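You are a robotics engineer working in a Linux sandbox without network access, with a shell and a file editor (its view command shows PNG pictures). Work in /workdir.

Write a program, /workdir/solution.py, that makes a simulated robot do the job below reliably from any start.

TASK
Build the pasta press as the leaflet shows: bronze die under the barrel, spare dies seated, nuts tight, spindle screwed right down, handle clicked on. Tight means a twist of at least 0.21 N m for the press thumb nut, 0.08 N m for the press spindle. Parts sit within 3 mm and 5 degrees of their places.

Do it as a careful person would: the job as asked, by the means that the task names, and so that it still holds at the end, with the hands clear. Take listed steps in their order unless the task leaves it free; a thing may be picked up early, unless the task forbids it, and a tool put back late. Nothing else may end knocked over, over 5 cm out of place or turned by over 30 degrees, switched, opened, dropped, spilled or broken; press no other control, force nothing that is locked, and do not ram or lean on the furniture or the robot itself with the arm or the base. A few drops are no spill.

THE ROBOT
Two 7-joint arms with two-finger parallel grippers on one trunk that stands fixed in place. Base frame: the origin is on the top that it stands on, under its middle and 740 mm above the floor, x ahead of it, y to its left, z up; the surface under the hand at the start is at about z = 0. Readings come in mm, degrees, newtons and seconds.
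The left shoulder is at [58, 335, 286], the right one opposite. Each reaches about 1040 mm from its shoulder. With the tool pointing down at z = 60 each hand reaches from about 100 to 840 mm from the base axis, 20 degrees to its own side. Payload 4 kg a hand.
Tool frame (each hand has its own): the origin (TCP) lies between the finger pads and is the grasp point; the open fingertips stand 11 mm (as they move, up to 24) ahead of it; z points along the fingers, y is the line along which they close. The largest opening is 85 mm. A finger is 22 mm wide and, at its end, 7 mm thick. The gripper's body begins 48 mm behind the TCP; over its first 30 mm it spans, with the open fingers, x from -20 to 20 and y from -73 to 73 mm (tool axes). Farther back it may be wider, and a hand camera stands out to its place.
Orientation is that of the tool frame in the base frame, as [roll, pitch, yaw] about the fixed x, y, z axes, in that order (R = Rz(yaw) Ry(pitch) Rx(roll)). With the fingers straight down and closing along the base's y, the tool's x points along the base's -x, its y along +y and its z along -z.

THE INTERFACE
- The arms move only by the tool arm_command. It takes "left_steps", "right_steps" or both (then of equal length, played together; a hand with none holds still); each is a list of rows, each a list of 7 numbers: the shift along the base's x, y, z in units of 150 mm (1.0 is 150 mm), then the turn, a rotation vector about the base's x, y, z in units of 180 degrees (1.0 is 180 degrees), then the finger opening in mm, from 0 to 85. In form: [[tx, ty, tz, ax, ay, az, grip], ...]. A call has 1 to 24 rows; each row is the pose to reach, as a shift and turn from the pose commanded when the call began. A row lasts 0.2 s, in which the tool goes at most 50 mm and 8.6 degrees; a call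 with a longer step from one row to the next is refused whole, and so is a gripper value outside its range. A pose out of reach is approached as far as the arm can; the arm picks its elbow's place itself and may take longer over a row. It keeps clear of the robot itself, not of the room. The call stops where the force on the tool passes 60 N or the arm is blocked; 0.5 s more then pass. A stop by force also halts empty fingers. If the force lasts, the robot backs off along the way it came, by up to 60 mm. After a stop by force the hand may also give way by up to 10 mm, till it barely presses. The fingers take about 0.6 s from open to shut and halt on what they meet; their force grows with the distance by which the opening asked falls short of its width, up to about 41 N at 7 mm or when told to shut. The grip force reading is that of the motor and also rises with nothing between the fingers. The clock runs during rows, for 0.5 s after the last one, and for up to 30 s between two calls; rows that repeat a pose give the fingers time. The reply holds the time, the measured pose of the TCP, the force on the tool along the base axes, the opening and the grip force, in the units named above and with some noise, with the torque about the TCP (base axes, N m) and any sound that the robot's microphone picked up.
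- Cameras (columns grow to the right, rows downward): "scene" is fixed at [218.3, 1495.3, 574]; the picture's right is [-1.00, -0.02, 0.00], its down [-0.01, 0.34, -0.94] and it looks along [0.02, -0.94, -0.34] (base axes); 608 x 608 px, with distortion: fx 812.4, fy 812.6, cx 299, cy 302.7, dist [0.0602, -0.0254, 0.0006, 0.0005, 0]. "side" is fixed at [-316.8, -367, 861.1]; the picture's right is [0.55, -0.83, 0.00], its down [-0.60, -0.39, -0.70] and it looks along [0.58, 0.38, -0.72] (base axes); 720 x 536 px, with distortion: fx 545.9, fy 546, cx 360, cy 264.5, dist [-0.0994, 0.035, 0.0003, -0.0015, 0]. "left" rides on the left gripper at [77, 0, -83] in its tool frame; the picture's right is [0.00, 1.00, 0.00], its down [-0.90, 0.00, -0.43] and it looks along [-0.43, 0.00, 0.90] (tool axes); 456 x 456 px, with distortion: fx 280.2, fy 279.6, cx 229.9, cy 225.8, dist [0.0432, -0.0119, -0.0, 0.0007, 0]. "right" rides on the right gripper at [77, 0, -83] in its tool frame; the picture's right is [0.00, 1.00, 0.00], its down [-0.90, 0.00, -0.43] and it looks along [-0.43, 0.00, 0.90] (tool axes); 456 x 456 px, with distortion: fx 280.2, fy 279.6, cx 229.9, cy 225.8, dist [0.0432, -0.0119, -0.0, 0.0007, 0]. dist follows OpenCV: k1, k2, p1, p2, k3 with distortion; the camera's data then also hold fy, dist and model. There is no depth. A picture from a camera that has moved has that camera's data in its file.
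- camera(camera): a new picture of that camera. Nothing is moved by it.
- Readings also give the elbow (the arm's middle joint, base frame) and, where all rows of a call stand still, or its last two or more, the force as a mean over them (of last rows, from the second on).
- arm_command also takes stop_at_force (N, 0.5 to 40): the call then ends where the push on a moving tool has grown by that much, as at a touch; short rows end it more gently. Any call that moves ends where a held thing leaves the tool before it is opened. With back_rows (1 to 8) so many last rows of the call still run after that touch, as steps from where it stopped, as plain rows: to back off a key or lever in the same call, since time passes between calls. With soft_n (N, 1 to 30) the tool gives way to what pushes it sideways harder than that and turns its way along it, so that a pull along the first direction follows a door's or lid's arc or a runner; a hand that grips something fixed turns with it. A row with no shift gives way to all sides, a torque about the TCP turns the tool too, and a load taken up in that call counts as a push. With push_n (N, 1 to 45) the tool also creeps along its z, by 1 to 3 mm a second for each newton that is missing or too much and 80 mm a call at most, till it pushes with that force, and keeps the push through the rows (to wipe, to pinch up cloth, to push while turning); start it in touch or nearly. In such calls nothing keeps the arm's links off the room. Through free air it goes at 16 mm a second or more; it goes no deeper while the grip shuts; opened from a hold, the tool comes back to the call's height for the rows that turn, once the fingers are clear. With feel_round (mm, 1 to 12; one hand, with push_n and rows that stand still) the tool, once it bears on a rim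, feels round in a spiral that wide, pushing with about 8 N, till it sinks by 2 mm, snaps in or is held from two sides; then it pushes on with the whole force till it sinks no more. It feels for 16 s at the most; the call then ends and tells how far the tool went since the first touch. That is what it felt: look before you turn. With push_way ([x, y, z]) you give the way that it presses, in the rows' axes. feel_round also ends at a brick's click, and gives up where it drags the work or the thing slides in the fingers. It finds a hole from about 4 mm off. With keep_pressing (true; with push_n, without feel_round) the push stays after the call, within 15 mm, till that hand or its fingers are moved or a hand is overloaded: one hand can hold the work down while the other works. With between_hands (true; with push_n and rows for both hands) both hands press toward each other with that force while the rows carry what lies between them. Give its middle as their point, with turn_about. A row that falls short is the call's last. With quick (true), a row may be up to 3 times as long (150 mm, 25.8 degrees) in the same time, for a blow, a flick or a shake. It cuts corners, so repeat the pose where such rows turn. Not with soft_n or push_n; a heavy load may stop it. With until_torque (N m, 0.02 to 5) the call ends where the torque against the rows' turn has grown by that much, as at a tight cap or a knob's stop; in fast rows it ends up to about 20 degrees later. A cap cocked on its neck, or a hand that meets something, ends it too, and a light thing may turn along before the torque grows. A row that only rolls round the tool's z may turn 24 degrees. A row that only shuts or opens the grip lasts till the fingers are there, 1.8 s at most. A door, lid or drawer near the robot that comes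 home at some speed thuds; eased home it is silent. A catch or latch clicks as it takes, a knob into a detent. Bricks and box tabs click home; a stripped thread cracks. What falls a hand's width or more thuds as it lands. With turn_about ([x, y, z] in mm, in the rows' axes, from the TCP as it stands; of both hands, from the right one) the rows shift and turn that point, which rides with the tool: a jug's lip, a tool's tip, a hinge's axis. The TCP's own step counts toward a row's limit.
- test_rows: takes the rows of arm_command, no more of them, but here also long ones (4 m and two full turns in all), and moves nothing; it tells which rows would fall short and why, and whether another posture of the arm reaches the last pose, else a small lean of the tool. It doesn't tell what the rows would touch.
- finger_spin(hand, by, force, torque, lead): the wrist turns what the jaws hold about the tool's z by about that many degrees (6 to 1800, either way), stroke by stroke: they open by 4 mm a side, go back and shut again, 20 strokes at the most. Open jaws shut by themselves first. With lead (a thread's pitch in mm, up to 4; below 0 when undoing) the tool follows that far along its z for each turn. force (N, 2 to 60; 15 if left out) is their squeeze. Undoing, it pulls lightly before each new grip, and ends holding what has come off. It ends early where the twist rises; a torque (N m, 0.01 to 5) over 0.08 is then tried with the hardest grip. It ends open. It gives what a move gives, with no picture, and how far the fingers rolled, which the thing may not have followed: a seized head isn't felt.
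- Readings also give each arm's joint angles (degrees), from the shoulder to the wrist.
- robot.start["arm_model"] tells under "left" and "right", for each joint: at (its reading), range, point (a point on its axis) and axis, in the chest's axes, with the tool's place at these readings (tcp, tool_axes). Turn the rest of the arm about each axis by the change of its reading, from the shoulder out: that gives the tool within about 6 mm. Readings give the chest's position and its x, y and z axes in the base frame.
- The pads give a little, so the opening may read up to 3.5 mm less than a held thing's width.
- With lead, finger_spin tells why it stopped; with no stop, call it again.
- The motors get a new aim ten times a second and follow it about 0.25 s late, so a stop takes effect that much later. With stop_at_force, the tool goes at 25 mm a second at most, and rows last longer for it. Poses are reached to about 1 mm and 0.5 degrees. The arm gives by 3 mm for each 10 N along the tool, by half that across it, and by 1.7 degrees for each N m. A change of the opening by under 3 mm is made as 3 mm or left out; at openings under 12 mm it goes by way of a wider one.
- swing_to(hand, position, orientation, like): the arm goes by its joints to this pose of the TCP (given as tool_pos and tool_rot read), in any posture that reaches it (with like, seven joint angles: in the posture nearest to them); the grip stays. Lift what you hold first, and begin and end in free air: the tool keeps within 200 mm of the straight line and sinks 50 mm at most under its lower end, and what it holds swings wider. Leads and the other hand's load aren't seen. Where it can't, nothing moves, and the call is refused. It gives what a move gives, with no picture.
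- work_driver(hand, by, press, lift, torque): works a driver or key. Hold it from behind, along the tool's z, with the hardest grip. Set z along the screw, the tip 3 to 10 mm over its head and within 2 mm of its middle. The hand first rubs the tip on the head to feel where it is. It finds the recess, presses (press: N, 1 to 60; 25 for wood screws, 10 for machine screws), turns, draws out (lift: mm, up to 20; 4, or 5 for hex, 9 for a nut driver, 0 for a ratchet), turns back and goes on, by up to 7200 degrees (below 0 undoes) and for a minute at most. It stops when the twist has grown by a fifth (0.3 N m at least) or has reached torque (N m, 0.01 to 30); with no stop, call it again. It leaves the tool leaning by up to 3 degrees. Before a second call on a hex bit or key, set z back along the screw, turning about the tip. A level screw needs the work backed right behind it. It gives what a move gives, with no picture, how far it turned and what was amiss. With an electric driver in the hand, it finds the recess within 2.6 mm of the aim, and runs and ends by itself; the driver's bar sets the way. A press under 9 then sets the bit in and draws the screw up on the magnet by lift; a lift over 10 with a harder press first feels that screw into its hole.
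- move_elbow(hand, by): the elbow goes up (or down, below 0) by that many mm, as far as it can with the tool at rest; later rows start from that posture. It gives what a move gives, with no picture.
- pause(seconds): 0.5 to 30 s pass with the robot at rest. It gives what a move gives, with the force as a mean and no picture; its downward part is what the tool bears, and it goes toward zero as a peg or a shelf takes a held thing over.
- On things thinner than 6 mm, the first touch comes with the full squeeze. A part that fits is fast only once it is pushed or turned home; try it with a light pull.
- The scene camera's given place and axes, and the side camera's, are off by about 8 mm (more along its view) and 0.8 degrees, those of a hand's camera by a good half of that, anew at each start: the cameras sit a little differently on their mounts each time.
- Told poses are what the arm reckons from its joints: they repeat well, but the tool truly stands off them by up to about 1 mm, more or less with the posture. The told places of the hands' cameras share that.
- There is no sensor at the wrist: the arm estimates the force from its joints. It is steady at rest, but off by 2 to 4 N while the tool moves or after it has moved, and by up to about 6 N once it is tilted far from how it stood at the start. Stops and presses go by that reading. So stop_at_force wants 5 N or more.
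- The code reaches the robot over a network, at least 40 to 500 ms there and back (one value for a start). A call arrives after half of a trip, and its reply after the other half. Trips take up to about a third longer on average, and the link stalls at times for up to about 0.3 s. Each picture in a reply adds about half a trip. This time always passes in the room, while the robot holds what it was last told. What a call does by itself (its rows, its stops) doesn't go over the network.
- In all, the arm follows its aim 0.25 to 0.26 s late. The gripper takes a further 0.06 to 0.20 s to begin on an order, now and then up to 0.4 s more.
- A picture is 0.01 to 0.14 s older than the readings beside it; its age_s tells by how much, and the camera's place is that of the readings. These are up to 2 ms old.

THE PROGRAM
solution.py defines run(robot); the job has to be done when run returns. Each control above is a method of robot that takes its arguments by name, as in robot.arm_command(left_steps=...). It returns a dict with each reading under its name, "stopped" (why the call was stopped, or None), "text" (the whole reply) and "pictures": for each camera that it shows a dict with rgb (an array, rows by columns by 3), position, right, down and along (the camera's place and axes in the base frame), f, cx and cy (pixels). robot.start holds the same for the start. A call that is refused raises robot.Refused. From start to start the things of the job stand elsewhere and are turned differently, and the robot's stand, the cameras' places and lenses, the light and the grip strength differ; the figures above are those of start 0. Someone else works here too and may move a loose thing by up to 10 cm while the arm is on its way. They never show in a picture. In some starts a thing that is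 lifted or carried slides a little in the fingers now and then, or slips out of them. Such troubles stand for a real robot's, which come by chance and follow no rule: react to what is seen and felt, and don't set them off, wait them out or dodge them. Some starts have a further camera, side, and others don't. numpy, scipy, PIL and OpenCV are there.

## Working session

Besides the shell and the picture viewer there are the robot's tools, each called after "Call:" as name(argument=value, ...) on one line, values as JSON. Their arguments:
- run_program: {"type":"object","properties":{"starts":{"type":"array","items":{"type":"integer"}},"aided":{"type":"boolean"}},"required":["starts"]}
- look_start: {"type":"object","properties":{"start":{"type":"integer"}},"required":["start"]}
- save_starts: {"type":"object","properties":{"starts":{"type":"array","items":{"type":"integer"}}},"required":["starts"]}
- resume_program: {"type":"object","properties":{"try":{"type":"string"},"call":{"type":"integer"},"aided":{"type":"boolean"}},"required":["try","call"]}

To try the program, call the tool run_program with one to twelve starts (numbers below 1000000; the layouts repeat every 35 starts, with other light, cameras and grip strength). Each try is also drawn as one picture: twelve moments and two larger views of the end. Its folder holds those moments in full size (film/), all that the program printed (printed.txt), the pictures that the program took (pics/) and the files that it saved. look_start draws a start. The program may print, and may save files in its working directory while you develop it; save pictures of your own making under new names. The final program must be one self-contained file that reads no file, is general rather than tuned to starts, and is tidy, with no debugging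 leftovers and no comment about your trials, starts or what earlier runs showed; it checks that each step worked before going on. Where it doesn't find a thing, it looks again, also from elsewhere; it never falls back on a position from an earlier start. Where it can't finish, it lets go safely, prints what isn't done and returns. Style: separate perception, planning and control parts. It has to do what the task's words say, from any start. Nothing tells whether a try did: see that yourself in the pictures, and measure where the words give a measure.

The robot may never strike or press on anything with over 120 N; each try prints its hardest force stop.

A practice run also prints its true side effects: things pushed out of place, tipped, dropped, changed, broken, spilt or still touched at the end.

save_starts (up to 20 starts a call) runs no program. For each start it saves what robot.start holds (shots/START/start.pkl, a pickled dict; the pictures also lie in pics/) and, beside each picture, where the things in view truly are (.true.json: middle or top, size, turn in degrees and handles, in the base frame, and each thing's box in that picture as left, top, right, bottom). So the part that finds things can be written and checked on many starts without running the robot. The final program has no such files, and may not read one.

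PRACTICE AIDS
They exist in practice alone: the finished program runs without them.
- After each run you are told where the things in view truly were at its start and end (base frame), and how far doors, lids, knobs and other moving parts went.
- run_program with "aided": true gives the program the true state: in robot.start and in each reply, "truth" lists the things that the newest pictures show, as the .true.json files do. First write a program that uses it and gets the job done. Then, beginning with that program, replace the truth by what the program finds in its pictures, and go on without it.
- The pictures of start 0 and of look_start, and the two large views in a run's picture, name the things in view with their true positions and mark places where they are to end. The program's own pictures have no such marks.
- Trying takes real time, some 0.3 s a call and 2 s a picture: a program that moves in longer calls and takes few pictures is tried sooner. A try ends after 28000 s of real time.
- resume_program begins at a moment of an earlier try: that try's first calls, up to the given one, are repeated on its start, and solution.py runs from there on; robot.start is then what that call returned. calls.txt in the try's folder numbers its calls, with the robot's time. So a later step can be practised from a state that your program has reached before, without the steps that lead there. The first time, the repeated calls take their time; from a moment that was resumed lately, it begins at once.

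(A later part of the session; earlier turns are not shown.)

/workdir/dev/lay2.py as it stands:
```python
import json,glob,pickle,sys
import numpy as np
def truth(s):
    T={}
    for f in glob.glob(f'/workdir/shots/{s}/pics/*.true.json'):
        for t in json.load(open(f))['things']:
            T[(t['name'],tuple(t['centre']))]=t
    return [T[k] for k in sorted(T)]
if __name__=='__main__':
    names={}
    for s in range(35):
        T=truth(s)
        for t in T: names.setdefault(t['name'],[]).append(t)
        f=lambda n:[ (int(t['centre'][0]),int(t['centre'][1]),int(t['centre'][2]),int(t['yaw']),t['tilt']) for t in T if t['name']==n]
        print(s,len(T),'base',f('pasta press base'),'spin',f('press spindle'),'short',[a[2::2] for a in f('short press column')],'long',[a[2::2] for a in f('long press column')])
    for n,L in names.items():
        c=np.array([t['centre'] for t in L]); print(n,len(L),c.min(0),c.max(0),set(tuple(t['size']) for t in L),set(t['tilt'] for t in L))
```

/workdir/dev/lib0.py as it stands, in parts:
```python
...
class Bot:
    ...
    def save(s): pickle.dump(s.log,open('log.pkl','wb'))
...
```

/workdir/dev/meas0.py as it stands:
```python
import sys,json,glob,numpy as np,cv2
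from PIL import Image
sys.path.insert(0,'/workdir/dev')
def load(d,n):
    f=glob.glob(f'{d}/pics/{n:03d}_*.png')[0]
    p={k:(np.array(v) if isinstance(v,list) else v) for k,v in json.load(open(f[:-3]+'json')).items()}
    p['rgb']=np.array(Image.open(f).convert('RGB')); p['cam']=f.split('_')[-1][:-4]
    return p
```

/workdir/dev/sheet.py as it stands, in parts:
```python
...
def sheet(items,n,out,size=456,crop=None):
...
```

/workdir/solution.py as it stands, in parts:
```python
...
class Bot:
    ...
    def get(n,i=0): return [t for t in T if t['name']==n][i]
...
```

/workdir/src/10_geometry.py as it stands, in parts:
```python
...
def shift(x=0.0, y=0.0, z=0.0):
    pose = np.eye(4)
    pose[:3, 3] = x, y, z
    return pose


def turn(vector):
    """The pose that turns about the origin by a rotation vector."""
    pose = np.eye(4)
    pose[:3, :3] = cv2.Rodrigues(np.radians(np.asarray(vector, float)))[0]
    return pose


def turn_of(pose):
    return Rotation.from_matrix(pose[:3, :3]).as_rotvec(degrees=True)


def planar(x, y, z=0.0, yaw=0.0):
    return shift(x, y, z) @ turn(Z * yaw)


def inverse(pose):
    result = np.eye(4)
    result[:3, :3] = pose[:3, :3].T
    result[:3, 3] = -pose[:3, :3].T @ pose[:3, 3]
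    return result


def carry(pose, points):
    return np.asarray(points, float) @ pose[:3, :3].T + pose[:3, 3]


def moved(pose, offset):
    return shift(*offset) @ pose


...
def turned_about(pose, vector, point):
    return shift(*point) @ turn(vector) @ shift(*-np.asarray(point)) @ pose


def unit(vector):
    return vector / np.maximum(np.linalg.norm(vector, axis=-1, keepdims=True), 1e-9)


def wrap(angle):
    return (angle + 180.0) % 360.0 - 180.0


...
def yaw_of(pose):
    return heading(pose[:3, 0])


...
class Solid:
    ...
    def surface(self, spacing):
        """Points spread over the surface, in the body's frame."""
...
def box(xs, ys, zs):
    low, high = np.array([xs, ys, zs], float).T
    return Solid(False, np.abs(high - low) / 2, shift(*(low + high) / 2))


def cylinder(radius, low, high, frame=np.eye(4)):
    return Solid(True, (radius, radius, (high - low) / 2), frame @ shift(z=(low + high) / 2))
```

View /workdir/view/a.png

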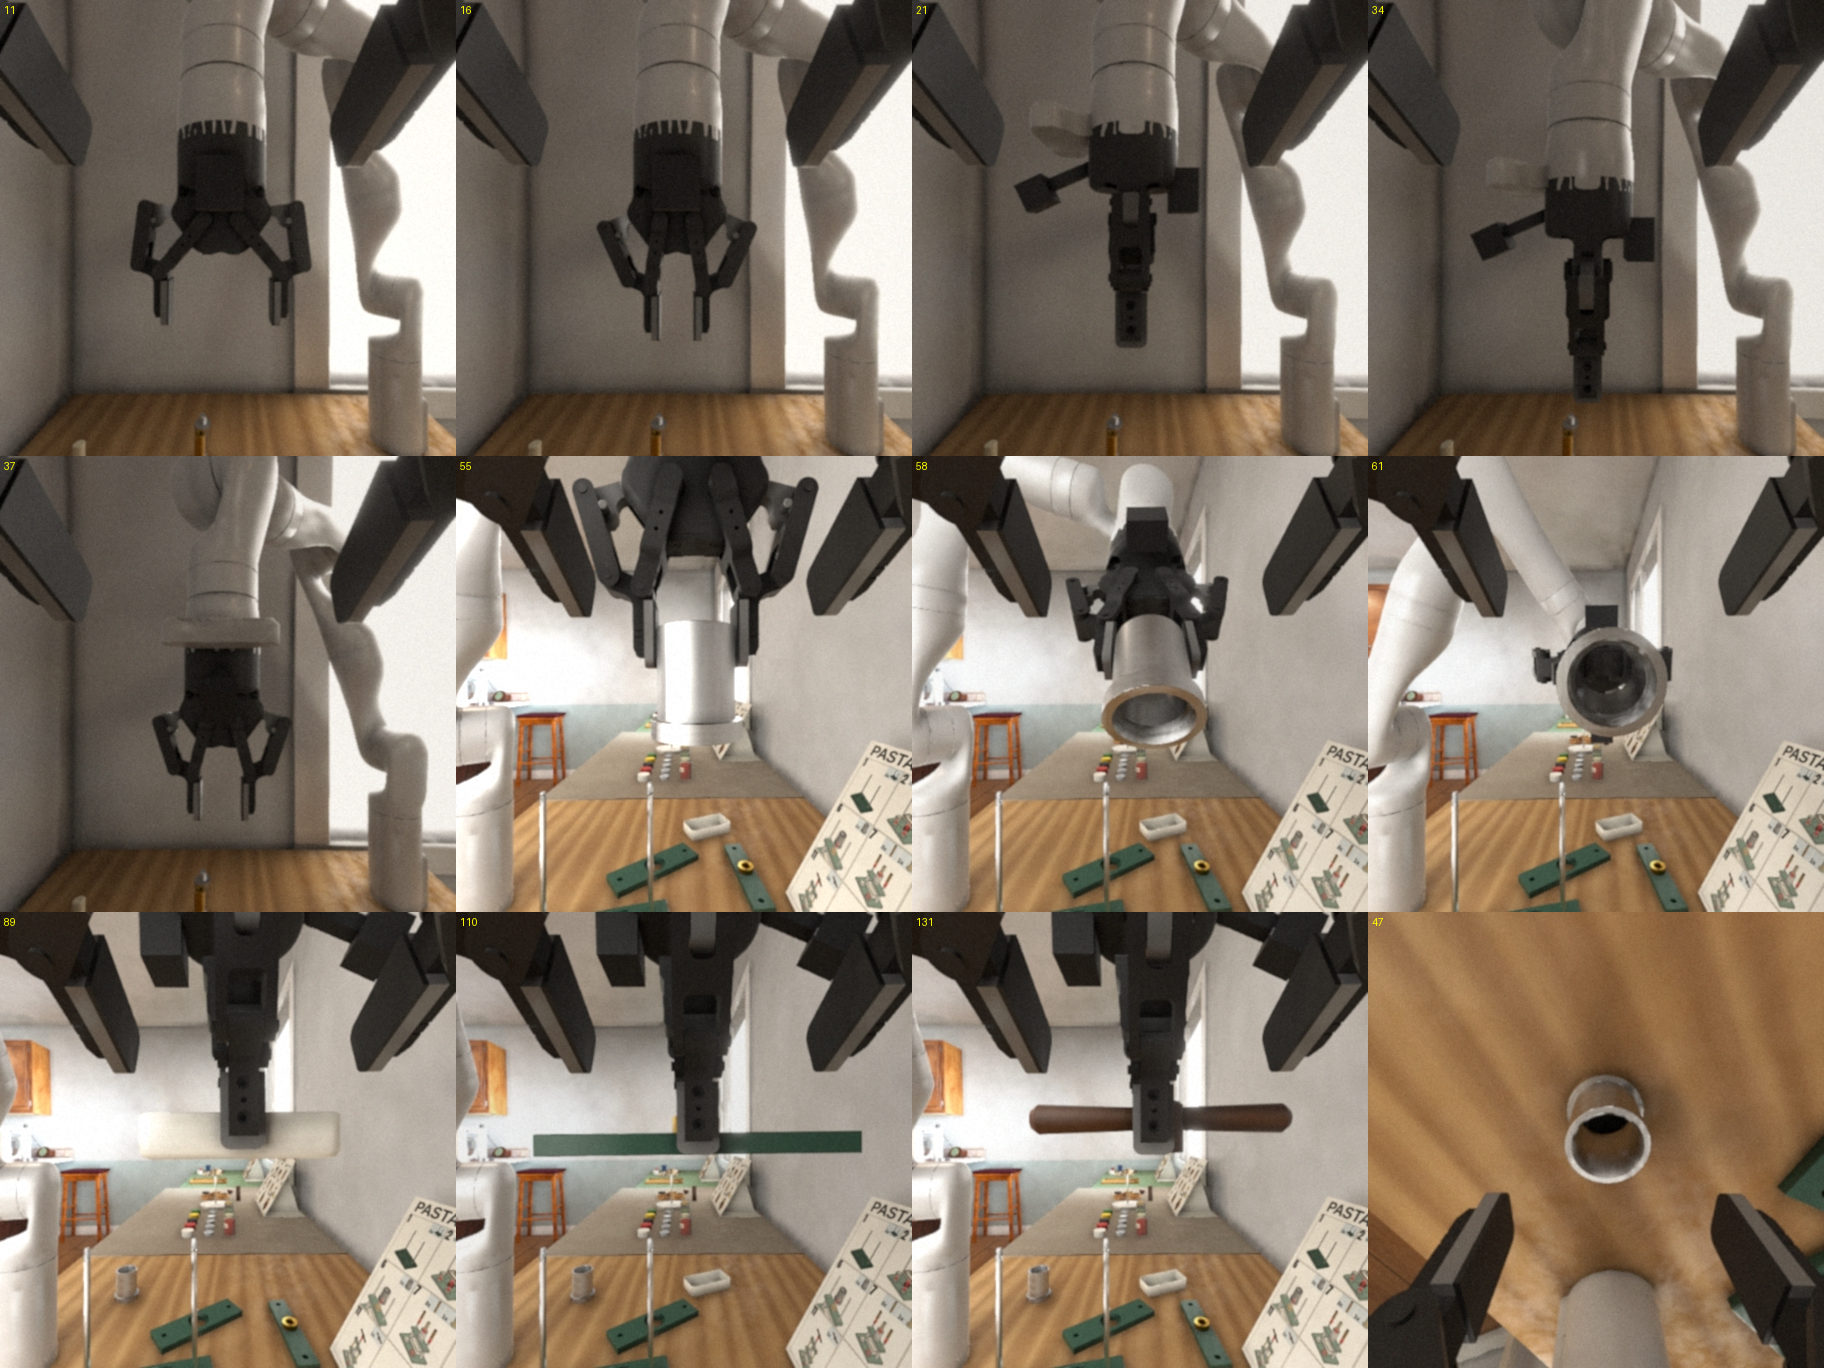

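```bash
cd /workdir; cat >> src/10_geometry.py <<'E'


def ring(radius, z, frame=np.eye(4)):
    """A circular edge as points and tangents."""
    angle = np.linspace(0, 2 * np.pi, int(np.clip(3 * radius, 20, 56)), endpoint=False)
    radial = np.stack([np.cos(angle), np.sin(angle), 0 * angle], axis=1)
    return carry(frame, radius * radial + z * Z), np.cross(Z, radial) @ frame[:3, :3].T


def line(start, end, spacing=4.0):
    """A straight edge as points and tangents."""
    start, end = np.array(start, float), np.array(end, float)
    count = max(2, int(np.linalg.norm(end - start) / spacing))
    along = (np.arange(count)[:, None] + 0.5) / count
    return start + along * (end - start), np.tile(unit(end - start), (count, 1))


def joined(edges):
    return tuple(np.concatenate(parts) for parts in zip(*edges))


def rectangle(half_x, half_y, z, corner=1.5):
    """The straight stretches of a level rectangle's sides."""
    x, y = half_x - corner, half_y - corner
    return joined([line((-x, s * half_y, z), (x, s * half_y, z)) for s in (-1, 1)]
                  + [line((s * half_x, -y, z), (s * half_x, y, z)) for s in (-1, 1)])


class Shape:
    """Solids that fill a thing and the edges by which it shows in a picture."""

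    def __init__(self, solids, edges=None):
        self.solids = solids
        self.edges = joined(edges) if edges else (np.zeros((0, 3)), np.zeros((0, 3)))
        self.points = np.concatenate([solid.surface(7.0) for solid in solids])
        self.middle = (self.points.min(axis=0) + self.points.max(axis=0)) / 2
        self.radius = float(np.linalg.norm(self.points - self.middle, axis=1).max())

    def distance(self, points):
        return np.min([solid.distance(points) for solid in self.solids], axis=0)

    def hides(self, eye, points, grow=0.0):
        return np.any([solid.hides(eye, points, grow) for solid in self.solids], axis=0)

    def contour(self, eye):
        """The fixed edges and the flanks of the cylinders, as seen from the eye."""
        edges = [self.edges]
        for solid in self.solids:
            radius, _, half = solid.half
            local = carry(solid.from_body, eye)
            away = np.hypot(local[0], local[1])
            if solid.round and half > 3 and away > 1.5 * radius:
                for side in (-1, 1):
                    angle = np.arctan2(local[1], local[0]) + side * np.arccos(radius / away)
                    foot = radius * np.array([np.cos(angle), np.sin(angle), 0])
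                    edges.append(line(*carry(solid.pose, [foot - (half - 1) * Z,
                                                          foot + (half - 1) * Z]), spacing=2.5))
        return joined(edges)


class Body:
    """A shape at a pose."""

    def __init__(self, shape, pose):
        self.shape = shape
        self.pose = pose

    @property
    def middle(self):
        return carry(self.pose, self.shape.middle)

    @property
    def points(self):
        return carry(self.pose, self.shape.points)

    def distance(self, points):
        return self.shape.distance(carry(inverse(self.pose), points))

    def hides(self, eye, points, grow=0.0):
        rays, offset = unit(points - eye), self.middle - eye
        near = offset @ offset - (rays @ offset) ** 2 < (self.shape.radius + abs(grow)) ** 2
        hidden = np.zeros(len(points), bool)
        if near.any():
            back = inverse(self.pose)
            hidden[near] = self.shape.hides(carry(back, eye), carry(back, points[near]), grow)
        return hidden
E
cat > src/30_camera.py <<'E'


# ======================================================================================
# Perception: pictures, and fitting shapes to their edges
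# ======================================================================================

class Mount:
    """How a hand's camera truly sits, as a correction of its told pose."""

    def __init__(self):
        self.correction = np.eye(4)


class View:
    """One picture of a hand camera, with the hand that stands in its foreground."""

    def __init__(self, picture, mount, hand):
        axes = np.array([picture["right"], picture["down"], picture["along"]], float).T
        self.told = shift(*picture["position"])
        self.told[:3, :3] = Rotation.from_matrix(axes).as_matrix()
        self.mount = mount
        self.hand = hand
        self.image = cv2.GaussianBlur(picture["rgb"].astype(np.float32), (0, 0), 0.7)
        self.size = np.array(self.image.shape[1::-1])
        self.lens = np.array([[picture["f"], 0, picture["cx"]],
                              [0, picture.get("fy", picture["f"]), picture["cy"]], [0, 0, 1]])
        self.distortion = np.array(picture.get("dist", np.zeros(5)), float)

    @property
    def pose(self):
        return self.told @ self.mount.correction

    @property
    def eye(self):
        return self.pose[:3, 3]

    def project(self, points):
        local = carry(inverse(self.pose), points)
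        depth = np.maximum(local[..., 2], 1e-3)
        x, y = (np.clip(local[..., i] / depth, -1.5, 1.5) for i in (0, 1))
        k1, k2, p1, p2, k3 = self.distortion
        r2 = x * x + y * y
        gain = 1 + r2 * (k1 + r2 * (k2 + r2 * k3))
        bent = np.stack([x * gain + 2 * p1 * x * y + p2 * (r2 + 2 * x * x),
                         y * gain + 2 * p2 * x * y + p1 * (r2 + 2 * y * y)], axis=-1)
        return bent * np.diag(self.lens)[:2] + self.lens[:2, 2]

    def rays(self, pixels):
        flat = cv2.undistortPoints(np.asarray(pixels, float).reshape(-1, 1, 2),
                                   self.lens, self.distortion)[:, 0]
        return unit(np.c_[flat, np.ones(len(flat))] @ self.pose[:3, :3].T)

    def on_level(self, pixels, height):
        rays = self.rays(pixels)
        return self.eye + rays * (height - self.eye[2]) / np.minimum(rays[:, 2:], -1e-3)

    def inside(self, pixels, margin=2.0):
        return ((pixels > margin) & (pixels < self.size - 1 - margin)).all(axis=-1)

    def colours(self, pixels, image=None):
        pixels = np.asarray(pixels, np.float32)
        grid = pixels.reshape(len(pixels), -1, 2)
        found = cv2.remap(self.image if image is None else image, grid, None,
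                          cv2.INTER_LINEAR, borderMode=cv2.BORDER_REPLICATE)
        return found.reshape(pixels.shape[:-1] + found.shape[2:])

    def shows(self, points, others=()):
        """Which points are in the picture, hidden neither by the hand nor by other bodies."""
        shown = self.inside(self.project(points), 5.0) & ~self.hand.hides(self.eye, points, 1.0)
        for other in others:
            shown &= ~other.hides(self.eye, points, 0.5)
        return shown


class Contour:
    """The edge points of a body that a view should show, with their normals in the picture."""

    def __init__(self, body, view, others=()):
        eye = view.eye
        local, tangents = body.shape.contour(carry(inverse(body.pose), eye))
        points = carry(body.pose, local)
        rays = unit(points - eye)
        across = np.cross(rays, tangents @ body.pose[:3, :3].T)
        keep = (np.linalg.norm(across, axis=1) > 0.2) & ~body.hides(eye, points - 0.3 * rays, -0.1)
        across = unit(across) * np.linalg.norm(points - eye, axis=1)[:, None] / view.lens[0, 0]

        def covered(pixels):
            return body.hides(eye, points + pixels * across + 300 * rays)

        one, other = covered(0.5), covered(-0.5)
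        outer = one != other
        keep &= outer | (covered(2.5) & covered(-2.5))
        self.unhidden = int(keep.sum())
        keep &= view.shows(points, others)
        across[one] *= -1
        self.body, self.view = body, view
        self.local, self.outer = local[keep], outer[keep]
        points, across = points[keep], across[keep]
        along = view.project(points + 0.2 * tangents[keep] @ body.pose[:3, :3].T) - view.project(points)
        normals = unit(along[:, ::-1] * [1, -1])
        outward = np.sum(normals * (view.project(points + across) - view.project(points)), axis=1)
        self.normals = normals * np.where(outward < 0, -1, 1)[:, None]

    def __len__(self):
        return len(self.local)

    @property
    def pixels(self):
        return self.view.project(carry(self.body.pose, self.local))

    def match(self, reach):
        """Find the picture's edge within so many pixels of each point."""
        steps = np.arange(-reach - 1.5, reach + 1.51, 0.5)
        pixels = self.pixels
        samples = pixels[:, None] + steps[:, None] * self.normals[:, None]
        along = self.normals[:, None, ::-1] * [1, -1]
        profile = sum(self.view.colours(samples + s * along) for s in (-1, 0, 1)) / 3
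        slope = np.linalg.norm(profile[:, 2:] - profile[:, :-2], axis=-1)
        steps = steps[2:-2]
        before, here, after = slope[:, :-2], slope[:, 1:-1], slope[:, 2:]
        merit = here * (here >= before) * (here > after) * np.exp(-0.5 * (steps / reach) ** 2)
        rows, best = np.arange(len(pixels)), merit.argmax(axis=1)
        before, here, after = before[rows, best], here[rows, best], after[rows, best]
        bend = np.maximum(2 * here - before - after, 1e-6)
        offsets = steps[best] + 0.25 * np.clip((after - before) / bend, -1, 1)
        self.targets = pixels + offsets[:, None] * self.normals
        contrast = here / (profile[rows, best + 2].mean(axis=-1) + 25)
        self.weights = np.clip((contrast - 0.04) / 0.12, 0, 1) * (merit[rows, best] > 0)

    def misses(self):
        """How far each point lies from the edge that was found for it, in pixels."""
        return np.sum((self.targets - self.pixels) * self.normals, axis=1)

    def slopes(self):
        """The points, and how a shift of each moves it along its normal."""
        points = carry(self.body.pose, self.local)
        pixels = self.view.project(points)
        moves = [self.view.project(points + 0.1 * axis) - pixels for axis in np.eye(3)]
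        return points, np.stack([np.sum(m * self.normals, axis=1) for m in moves], axis=1) * 10


def twist_pose(twist):
    return shift(*twist[:3]) @ turn(twist[3:])


def fit(freedoms, views, others=(), reaches=(4, 3, 2, 1.5), mounts=()):
    """Move bodies, and camera mounts if given, till their contours lie on the pictures' edges.

    `freedoms` maps each body to the rows (shift, turn about its middle) along which it may
    move; a row's length is how far it may be expected to.  Returns the last contours.
    """
    starts = dict(zip(freedoms, np.cumsum([0] + [len(rows) for rows in freedoms.values()])))
    count = sum(len(rows) for rows in freedoms.values())
    starts.update({mount: count + 6 * i for i, mount in enumerate(mounts)})
    count += 6 * len(mounts)
    mount_rows = np.diag([4.0, 4.0, 4.0, 0.5, 0.5, 0.5])
    total, contours = np.zeros(count), []
    for reach in reaches:
        contours = [Contour(body, view, [o for o in others if o is not body])
                    for body in freedoms for view in views]
        contours = [contour for contour in contours if len(contour)]
        for contour in contours:
            contour.match(reach)
        for _ in range(3):
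            normal, right = np.eye(count), -total
            for contour in contours:
                body, view, misses = contour.body, contour.view, contour.misses()
                points, slopes = contour.slopes()
                rows = np.zeros((len(points), count))
                turning = np.radians(np.cross(points - body.middle, slopes))
                rows[:, starts[body]:starts[body] + len(freedoms[body])] = \
                    np.c_[slopes, turning] @ freedoms[body].T
                if view.mount in starts:
                    axes = view.pose[:3, :3]
                    turning = np.radians(np.cross(points - view.eye, slopes))
                    rows[:, starts[view.mount]:starts[view.mount] + 6] = \
                        -np.c_[slopes @ axes, turning @ axes] @ mount_rows
                weights = contour.weights / (1 + (misses / (0.3 * reach)) ** 2) ** 2
                normal += (rows.T * weights) @ rows
                right = right + (rows.T * weights) @ misses
            step = np.linalg.solve(normal, right)
            total = total + step
            for body, rows in freedoms.items():
                twist = step[starts[body]:starts[body] + len(rows)] @ rows
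                body.pose = moved(turned_about(body.pose, twist[3:], body.middle), twist[:3])
            for mount in mounts:
                twist = step[starts[mount]:starts[mount] + 6] @ mount_rows
                mount.correction = mount.correction @ twist_pose(twist)
    return contours


def agreement(contours):
    """The share of contour points that lie on a clear edge."""
    count = sum(len(contour) for contour in contours)
    hits = sum(np.sum(contour.weights * np.exp(-0.5 * (contour.misses() / 0.8) ** 2))
               for contour in contours)
    return float(hits / max(count, 20))


ON_LEVEL = np.diag([5.0, 5.0, 0, 0, 0, 0])[:2]
ON_LEVEL_TURNING = np.diag([5.0, 5.0, 0, 0, 0, 5.0])[[0, 1, 5]]
E
cat > dev/cal0.py <<'E'
import sys; sys.path.insert(0,'/workdir/dev')
exec(open('/workdir/src/10_geometry.py').read()); exec(open('/workdir/src/30_camera.py').read())
from meas0 import *
from lay2 import truth
import pickle
M={'left':Mount(),'right':Mount()}
st=pickle.load(open('/workdir/shots/0/start.pkl','rb'))
def toolpose(r,h): T=shift(*r[h+'_tool_pos']); T[:3,:3]=Rotation.from_euler('xyz',r[h+'_tool_rot'],degrees=True).as_matrix(); return T
hand=Shape([box((-13,13),(25,60),(-40,24)),box((-13,13),(-60,-25),(-40,24)),box((-22,22),(-75,75),(-100,-20))])
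full=Shape([box((-13,13),(-60,60),(-40,24)),box((-22,22),(-75,75),(-100,-20))])
NOM={h:inverse(toolpose(st,h))@View(st['pictures'][h],Mount(),None).told for h in M}
def V(d,n,sh=hand):
    p=load('/workdir/runs/'+d,n); v=View(p,M[p['cam']],None); v.tool=v.told@inverse(NOM[p['cam']]); v.hand=Body(sh,v.tool); v.rgb=p['rgb']; return v
def slab(a,b,h,extra=[]): return Shape([box((-a,a),(-b,b),(0,h))],[rectangle(a,b,h),rectangle(a,b,0)]+extra)
def disc(r,h): return Shape([cylinder(r,0,h)],[ring(r,h),ring(r,0)])
def draw(v,cs,S=2):
    im=cv2.resize(np.clip(v.image,0,255).astype('u1'),None,fx=S,fy=S,interpolation=cv2.INTER_CUBIC)
    for c in cs:
        if c.view is v:
            for p,w,m in zip(c.pixels,c.weights,c.misses()): cv2.circle(im,tuple(((p+.5)*S*8-4).astype(int)),6,(0,255,0) if w>.5 and abs(m)<.8 else (255,0,255),-1,cv2.LINE_AA,3)
    return im
if __name__=='__main__':
    T={t['name']:t for t in truth(0)}
    def at(n): return planar(*T[n]['centre'][:2],0,T[n]['yaw'])
    views=[V('005_start0',n) for n in (6,9,11,14,16,21,26,33,58,83,107,131,153,178,200,225,246)]+[V('005_start0',n,full) for n in (41,92,115,161)]
    for hb in (14,12,16):
        B={'pasta press base':slab(102,69,hb),'die plate':slab(88,28,12),'press bridge':slab(88,18,12),'white die':disc(20,15),'red die':disc(20,15)}
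        bodies={n:Body(s,at(n)) for n,s in B.items()}
        nuts=[Body(Shape([cylinder(14,5,15)],[ring(14,15),ring(14,5)]),planar(*p)) for p in ((254,-12),(342,-101))]
        fr={b:ON_LEVEL_TURNING*0.1 for b in list(bodies.values())+nuts}
        cs=fit(fr,views,reaches=(10,10,7,5,4,3,2,2,1.5) if hb==14 else (3,2,2,1.5),mounts=list(M.values()))
        print(hb,agreement(cs),agreement([c for c in cs if c.body is bodies['pasta press base']]))
        for h in M: print(h,M[h].correction[:3,3].round(2),turn_of(M[h].correction).round(2))
        for n,b in bodies.items(): print(n,(b.pose[:3,3]-at(n)[:3,3]).round(2),round(wrap(yaw_of(b.pose)-T[n]['yaw']),2))
        if hb==14:
            pickle.dump(({h:M[h].correction for h in M},{n:b.pose for n,b in bodies.items()}),open('/workdir/dev/cal0.pkl','wb'))
            from sheet import sheet
            sheet([(draw(v,cs),'') for v in (views[0],views[5],views[6],views[8])],2,'/workdir/view/a.png',760)
E
time python3 dev/cal0.py
```

```text
14 0.6013295988649974 0.510380469688423
left [-6.47 -0.27 17.4 ] [ 0.29  0.27 -0.06]
right [ 7.62 -3.22  3.56] [ 0.41 -0.15  0.23]
pasta press base [-1.39  1.71  0.  ] -0.05
die plate [-0.61  1.28  0.  ] -0.05
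press bridge [-0.32  0.66  0.  ] -0.42
white die [-1.54  0.19  0.  ] 0.0
red die [-1.27 -0.05  0.  ] 0.0
12 0.573674803060243 0.4498902992976209
left [-6.91 -0.61 16.93] [ 0.25  0.31 -0.07]
right [ 7.65 -3.29  4.05] [ 0.47 -0.19  0.29]
pasta press base [-0.98  1.04  0.  ] -0.11
die plate [-0.78  1.48  0.  ] 0.0
press bridge [-0.05  0.75  0.  ] -0.42
white die [-1.14  0.02  0.  ] 0.0
red die [-0.88 -0.13  0.  ] 0.0
16 0.5696919704061458 0.4123790089906114
left [-7.24 -1.24 16.39] [ 0.12  0.35 -0.05]
right [ 7.11 -3.61  3.25] [ 0.33 -0.1   0.19]
pasta press base [-1.01  1.12  0.  ] -0.12
die plate [-0.83  1.56  0.  ] -0.05
press bridge [0.14 0.88 0.  ] -0.39
white die [-1.63  0.23  0.  ] 0.0
red die [-1.02  0.01  0.  ] -0.0
real	0m5.278s
user	0m5.255s
sys	0m0.129s
```

View /workdir/view/a.png

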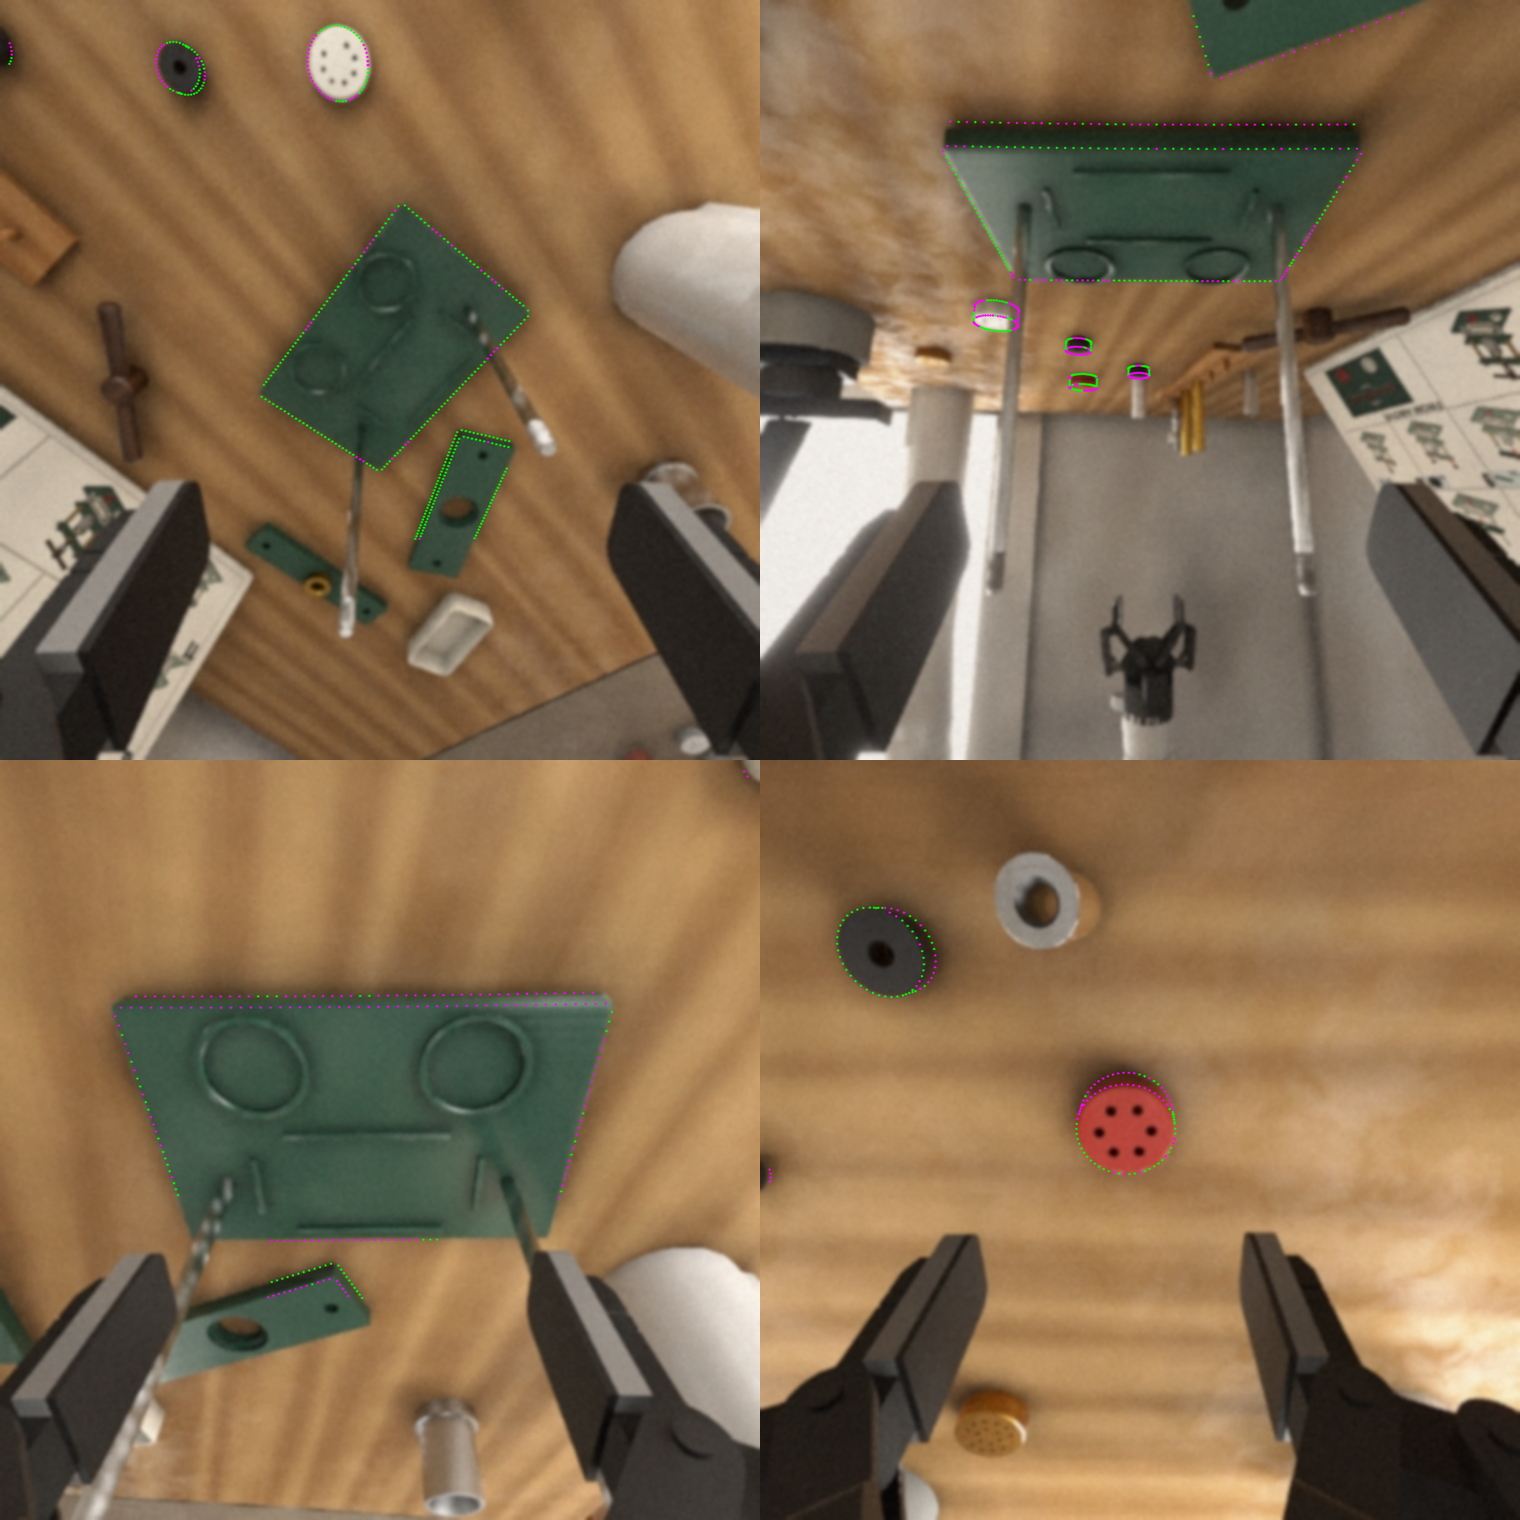

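```bash
cd /workdir; cat > dev/rect0.py <<'E'
from cal0 import *
C,BP=pickle.load(open('/workdir/dev/cal0.pkl','rb'))
for h in M: M[h].correction=C[h]
def rect(v,o,ex,ey,xr,yr,S,grid=10,gain=1.0):
    xs=np.arange(xr[0],xr[1],1/S); ys=np.arange(yr[1],yr[0],-1/S)
    P=np.array(o)+xs[None,:,None]*np.array(ex)+ys[:,None,None]*np.array(ey)
    im=cv2.remap(v.rgb,v.project(P).astype('f4'),None,cv2.INTER_CUBIC)
    im=(255*(np.clip(im*gain/255,0,1))**0.7).astype('u1')
    for x in range(int(np.ceil(xr[0]/grid)*grid),int(xr[1]),grid):
        for y in range(int(np.ceil(yr[0]/grid)*grid),int(yr[1]),grid):
            cv2.circle(im,(int((x-xr[0])*S),int((yr[1]-y)*S)),1,(0,255,255) if x and y else (255,0,0),-1)
        if x%(2*grid)==0: cv2.putText(im,str(x),(int((x-xr[0])*S)-8,im.shape[0]-3),0,0.35,(255,255,0))
    for y in range(int(np.ceil(yr[0]/grid)*grid),int(yr[1]),grid):
        if y%(2*grid)==0: cv2.putText(im,str(y),(0,int((yr[1]-y)*S)+3),0,0.35,(255,255,0))
    return im
def hs(ims):
    H=max(i.shape[0] for i in ims); return np.hstack([np.pad(i,((0,H-i.shape[0]),(0,2),(0,0))) for i in ims])
def vs(ims):
    W=max(i.shape[1] for i in ims); return np.vstack([np.pad(i,((0,2),(0,W-i.shape[1]),(0,0))) for i in ims])
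if __name__=='__main__':
    r8='008_start0'; r5='005_start0'
    a=[rect(V(r8,n),[400,0,350],X,Z,(-80,80),(-30,180),3,gain=1.8) for n in (11,13,16)]+[rect(V(r8,27),[400,0,350],X,Z,(-70,115),(-30,180),3,gain=1.8)]
    S=5
    b=[rect(V(r5,n),[400,0,z],X,Z,(-w,w),(-5,110),S) for n,z,w in ((40,415-88,22),(91,385-24,22),(160,400-70,25))]+[rect(V(r8,55),[400,30,398-62],X,Z,(-35,35),(-5,110),S),
      rect(V(r8,131),[400,30,382-26],X,Z,(-90,90),(-5,110),S)]
    Image.fromarray(vs([hs(a),hs(b)])).save('/workdir/view/a.png')
    B=BP['pasta press base']
    a=[rect(V(r5,26),B[:3,3]+[0,0,16],B[:3,0],B[:3,1],(-108,108),(-75,75),4),rect(V(r5,16),B[:3,3]+[0,0,220],B[:3,0],B[:3,1],(-90,90),(10,50),4)]
    a[1]=vs([a[1],rect(V(r5,21),carry(B,[0,28,0]),B[:3,0],Z,(-90,90),(170,230),4),rect(V(r5,21),carry(B,[0,28,0]),B[:3,0],Z,(-90,90),(-5,40),4)])
    B=BP['die plate'];B2=BP['press bridge']
    b=[rect(V(r5,225),B[:3,3]+[0,0,12],B[:3,0],B[:3,1],(-95,95),(-32,32),4),rect(V(r5,200),B2[:3,3]+[0,0,12],B2[:3,0],B2[:3,1],(-95,95),(-32,32),4)]
    B=planar(452,554,24,22)
    c=[rect(V(r8,80),B[:3,3],B[:3,0],B[:3,1],(-60,60),(-35,35),4),rect(V(r8,51),[158,520,64],X,Y,(-30,30),(-35,35),4),rect(V(r5,111),[357,-165,62],X,Y,(-15,15),(-15,15),8),rect(V(r5,134),[435,-187,110],X,Y,(-15,15),(-15,15),8),rect(V(r5,87),[342,-101,15],X,Y,(-17,17),(-17,17),8)]
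    Image.fromarray(vs([hs(a),hs(b),hs(c)])).save('/workdir/view/b.png')
E
cd dev; python3 rect0.py
```

```text
(no output)
```

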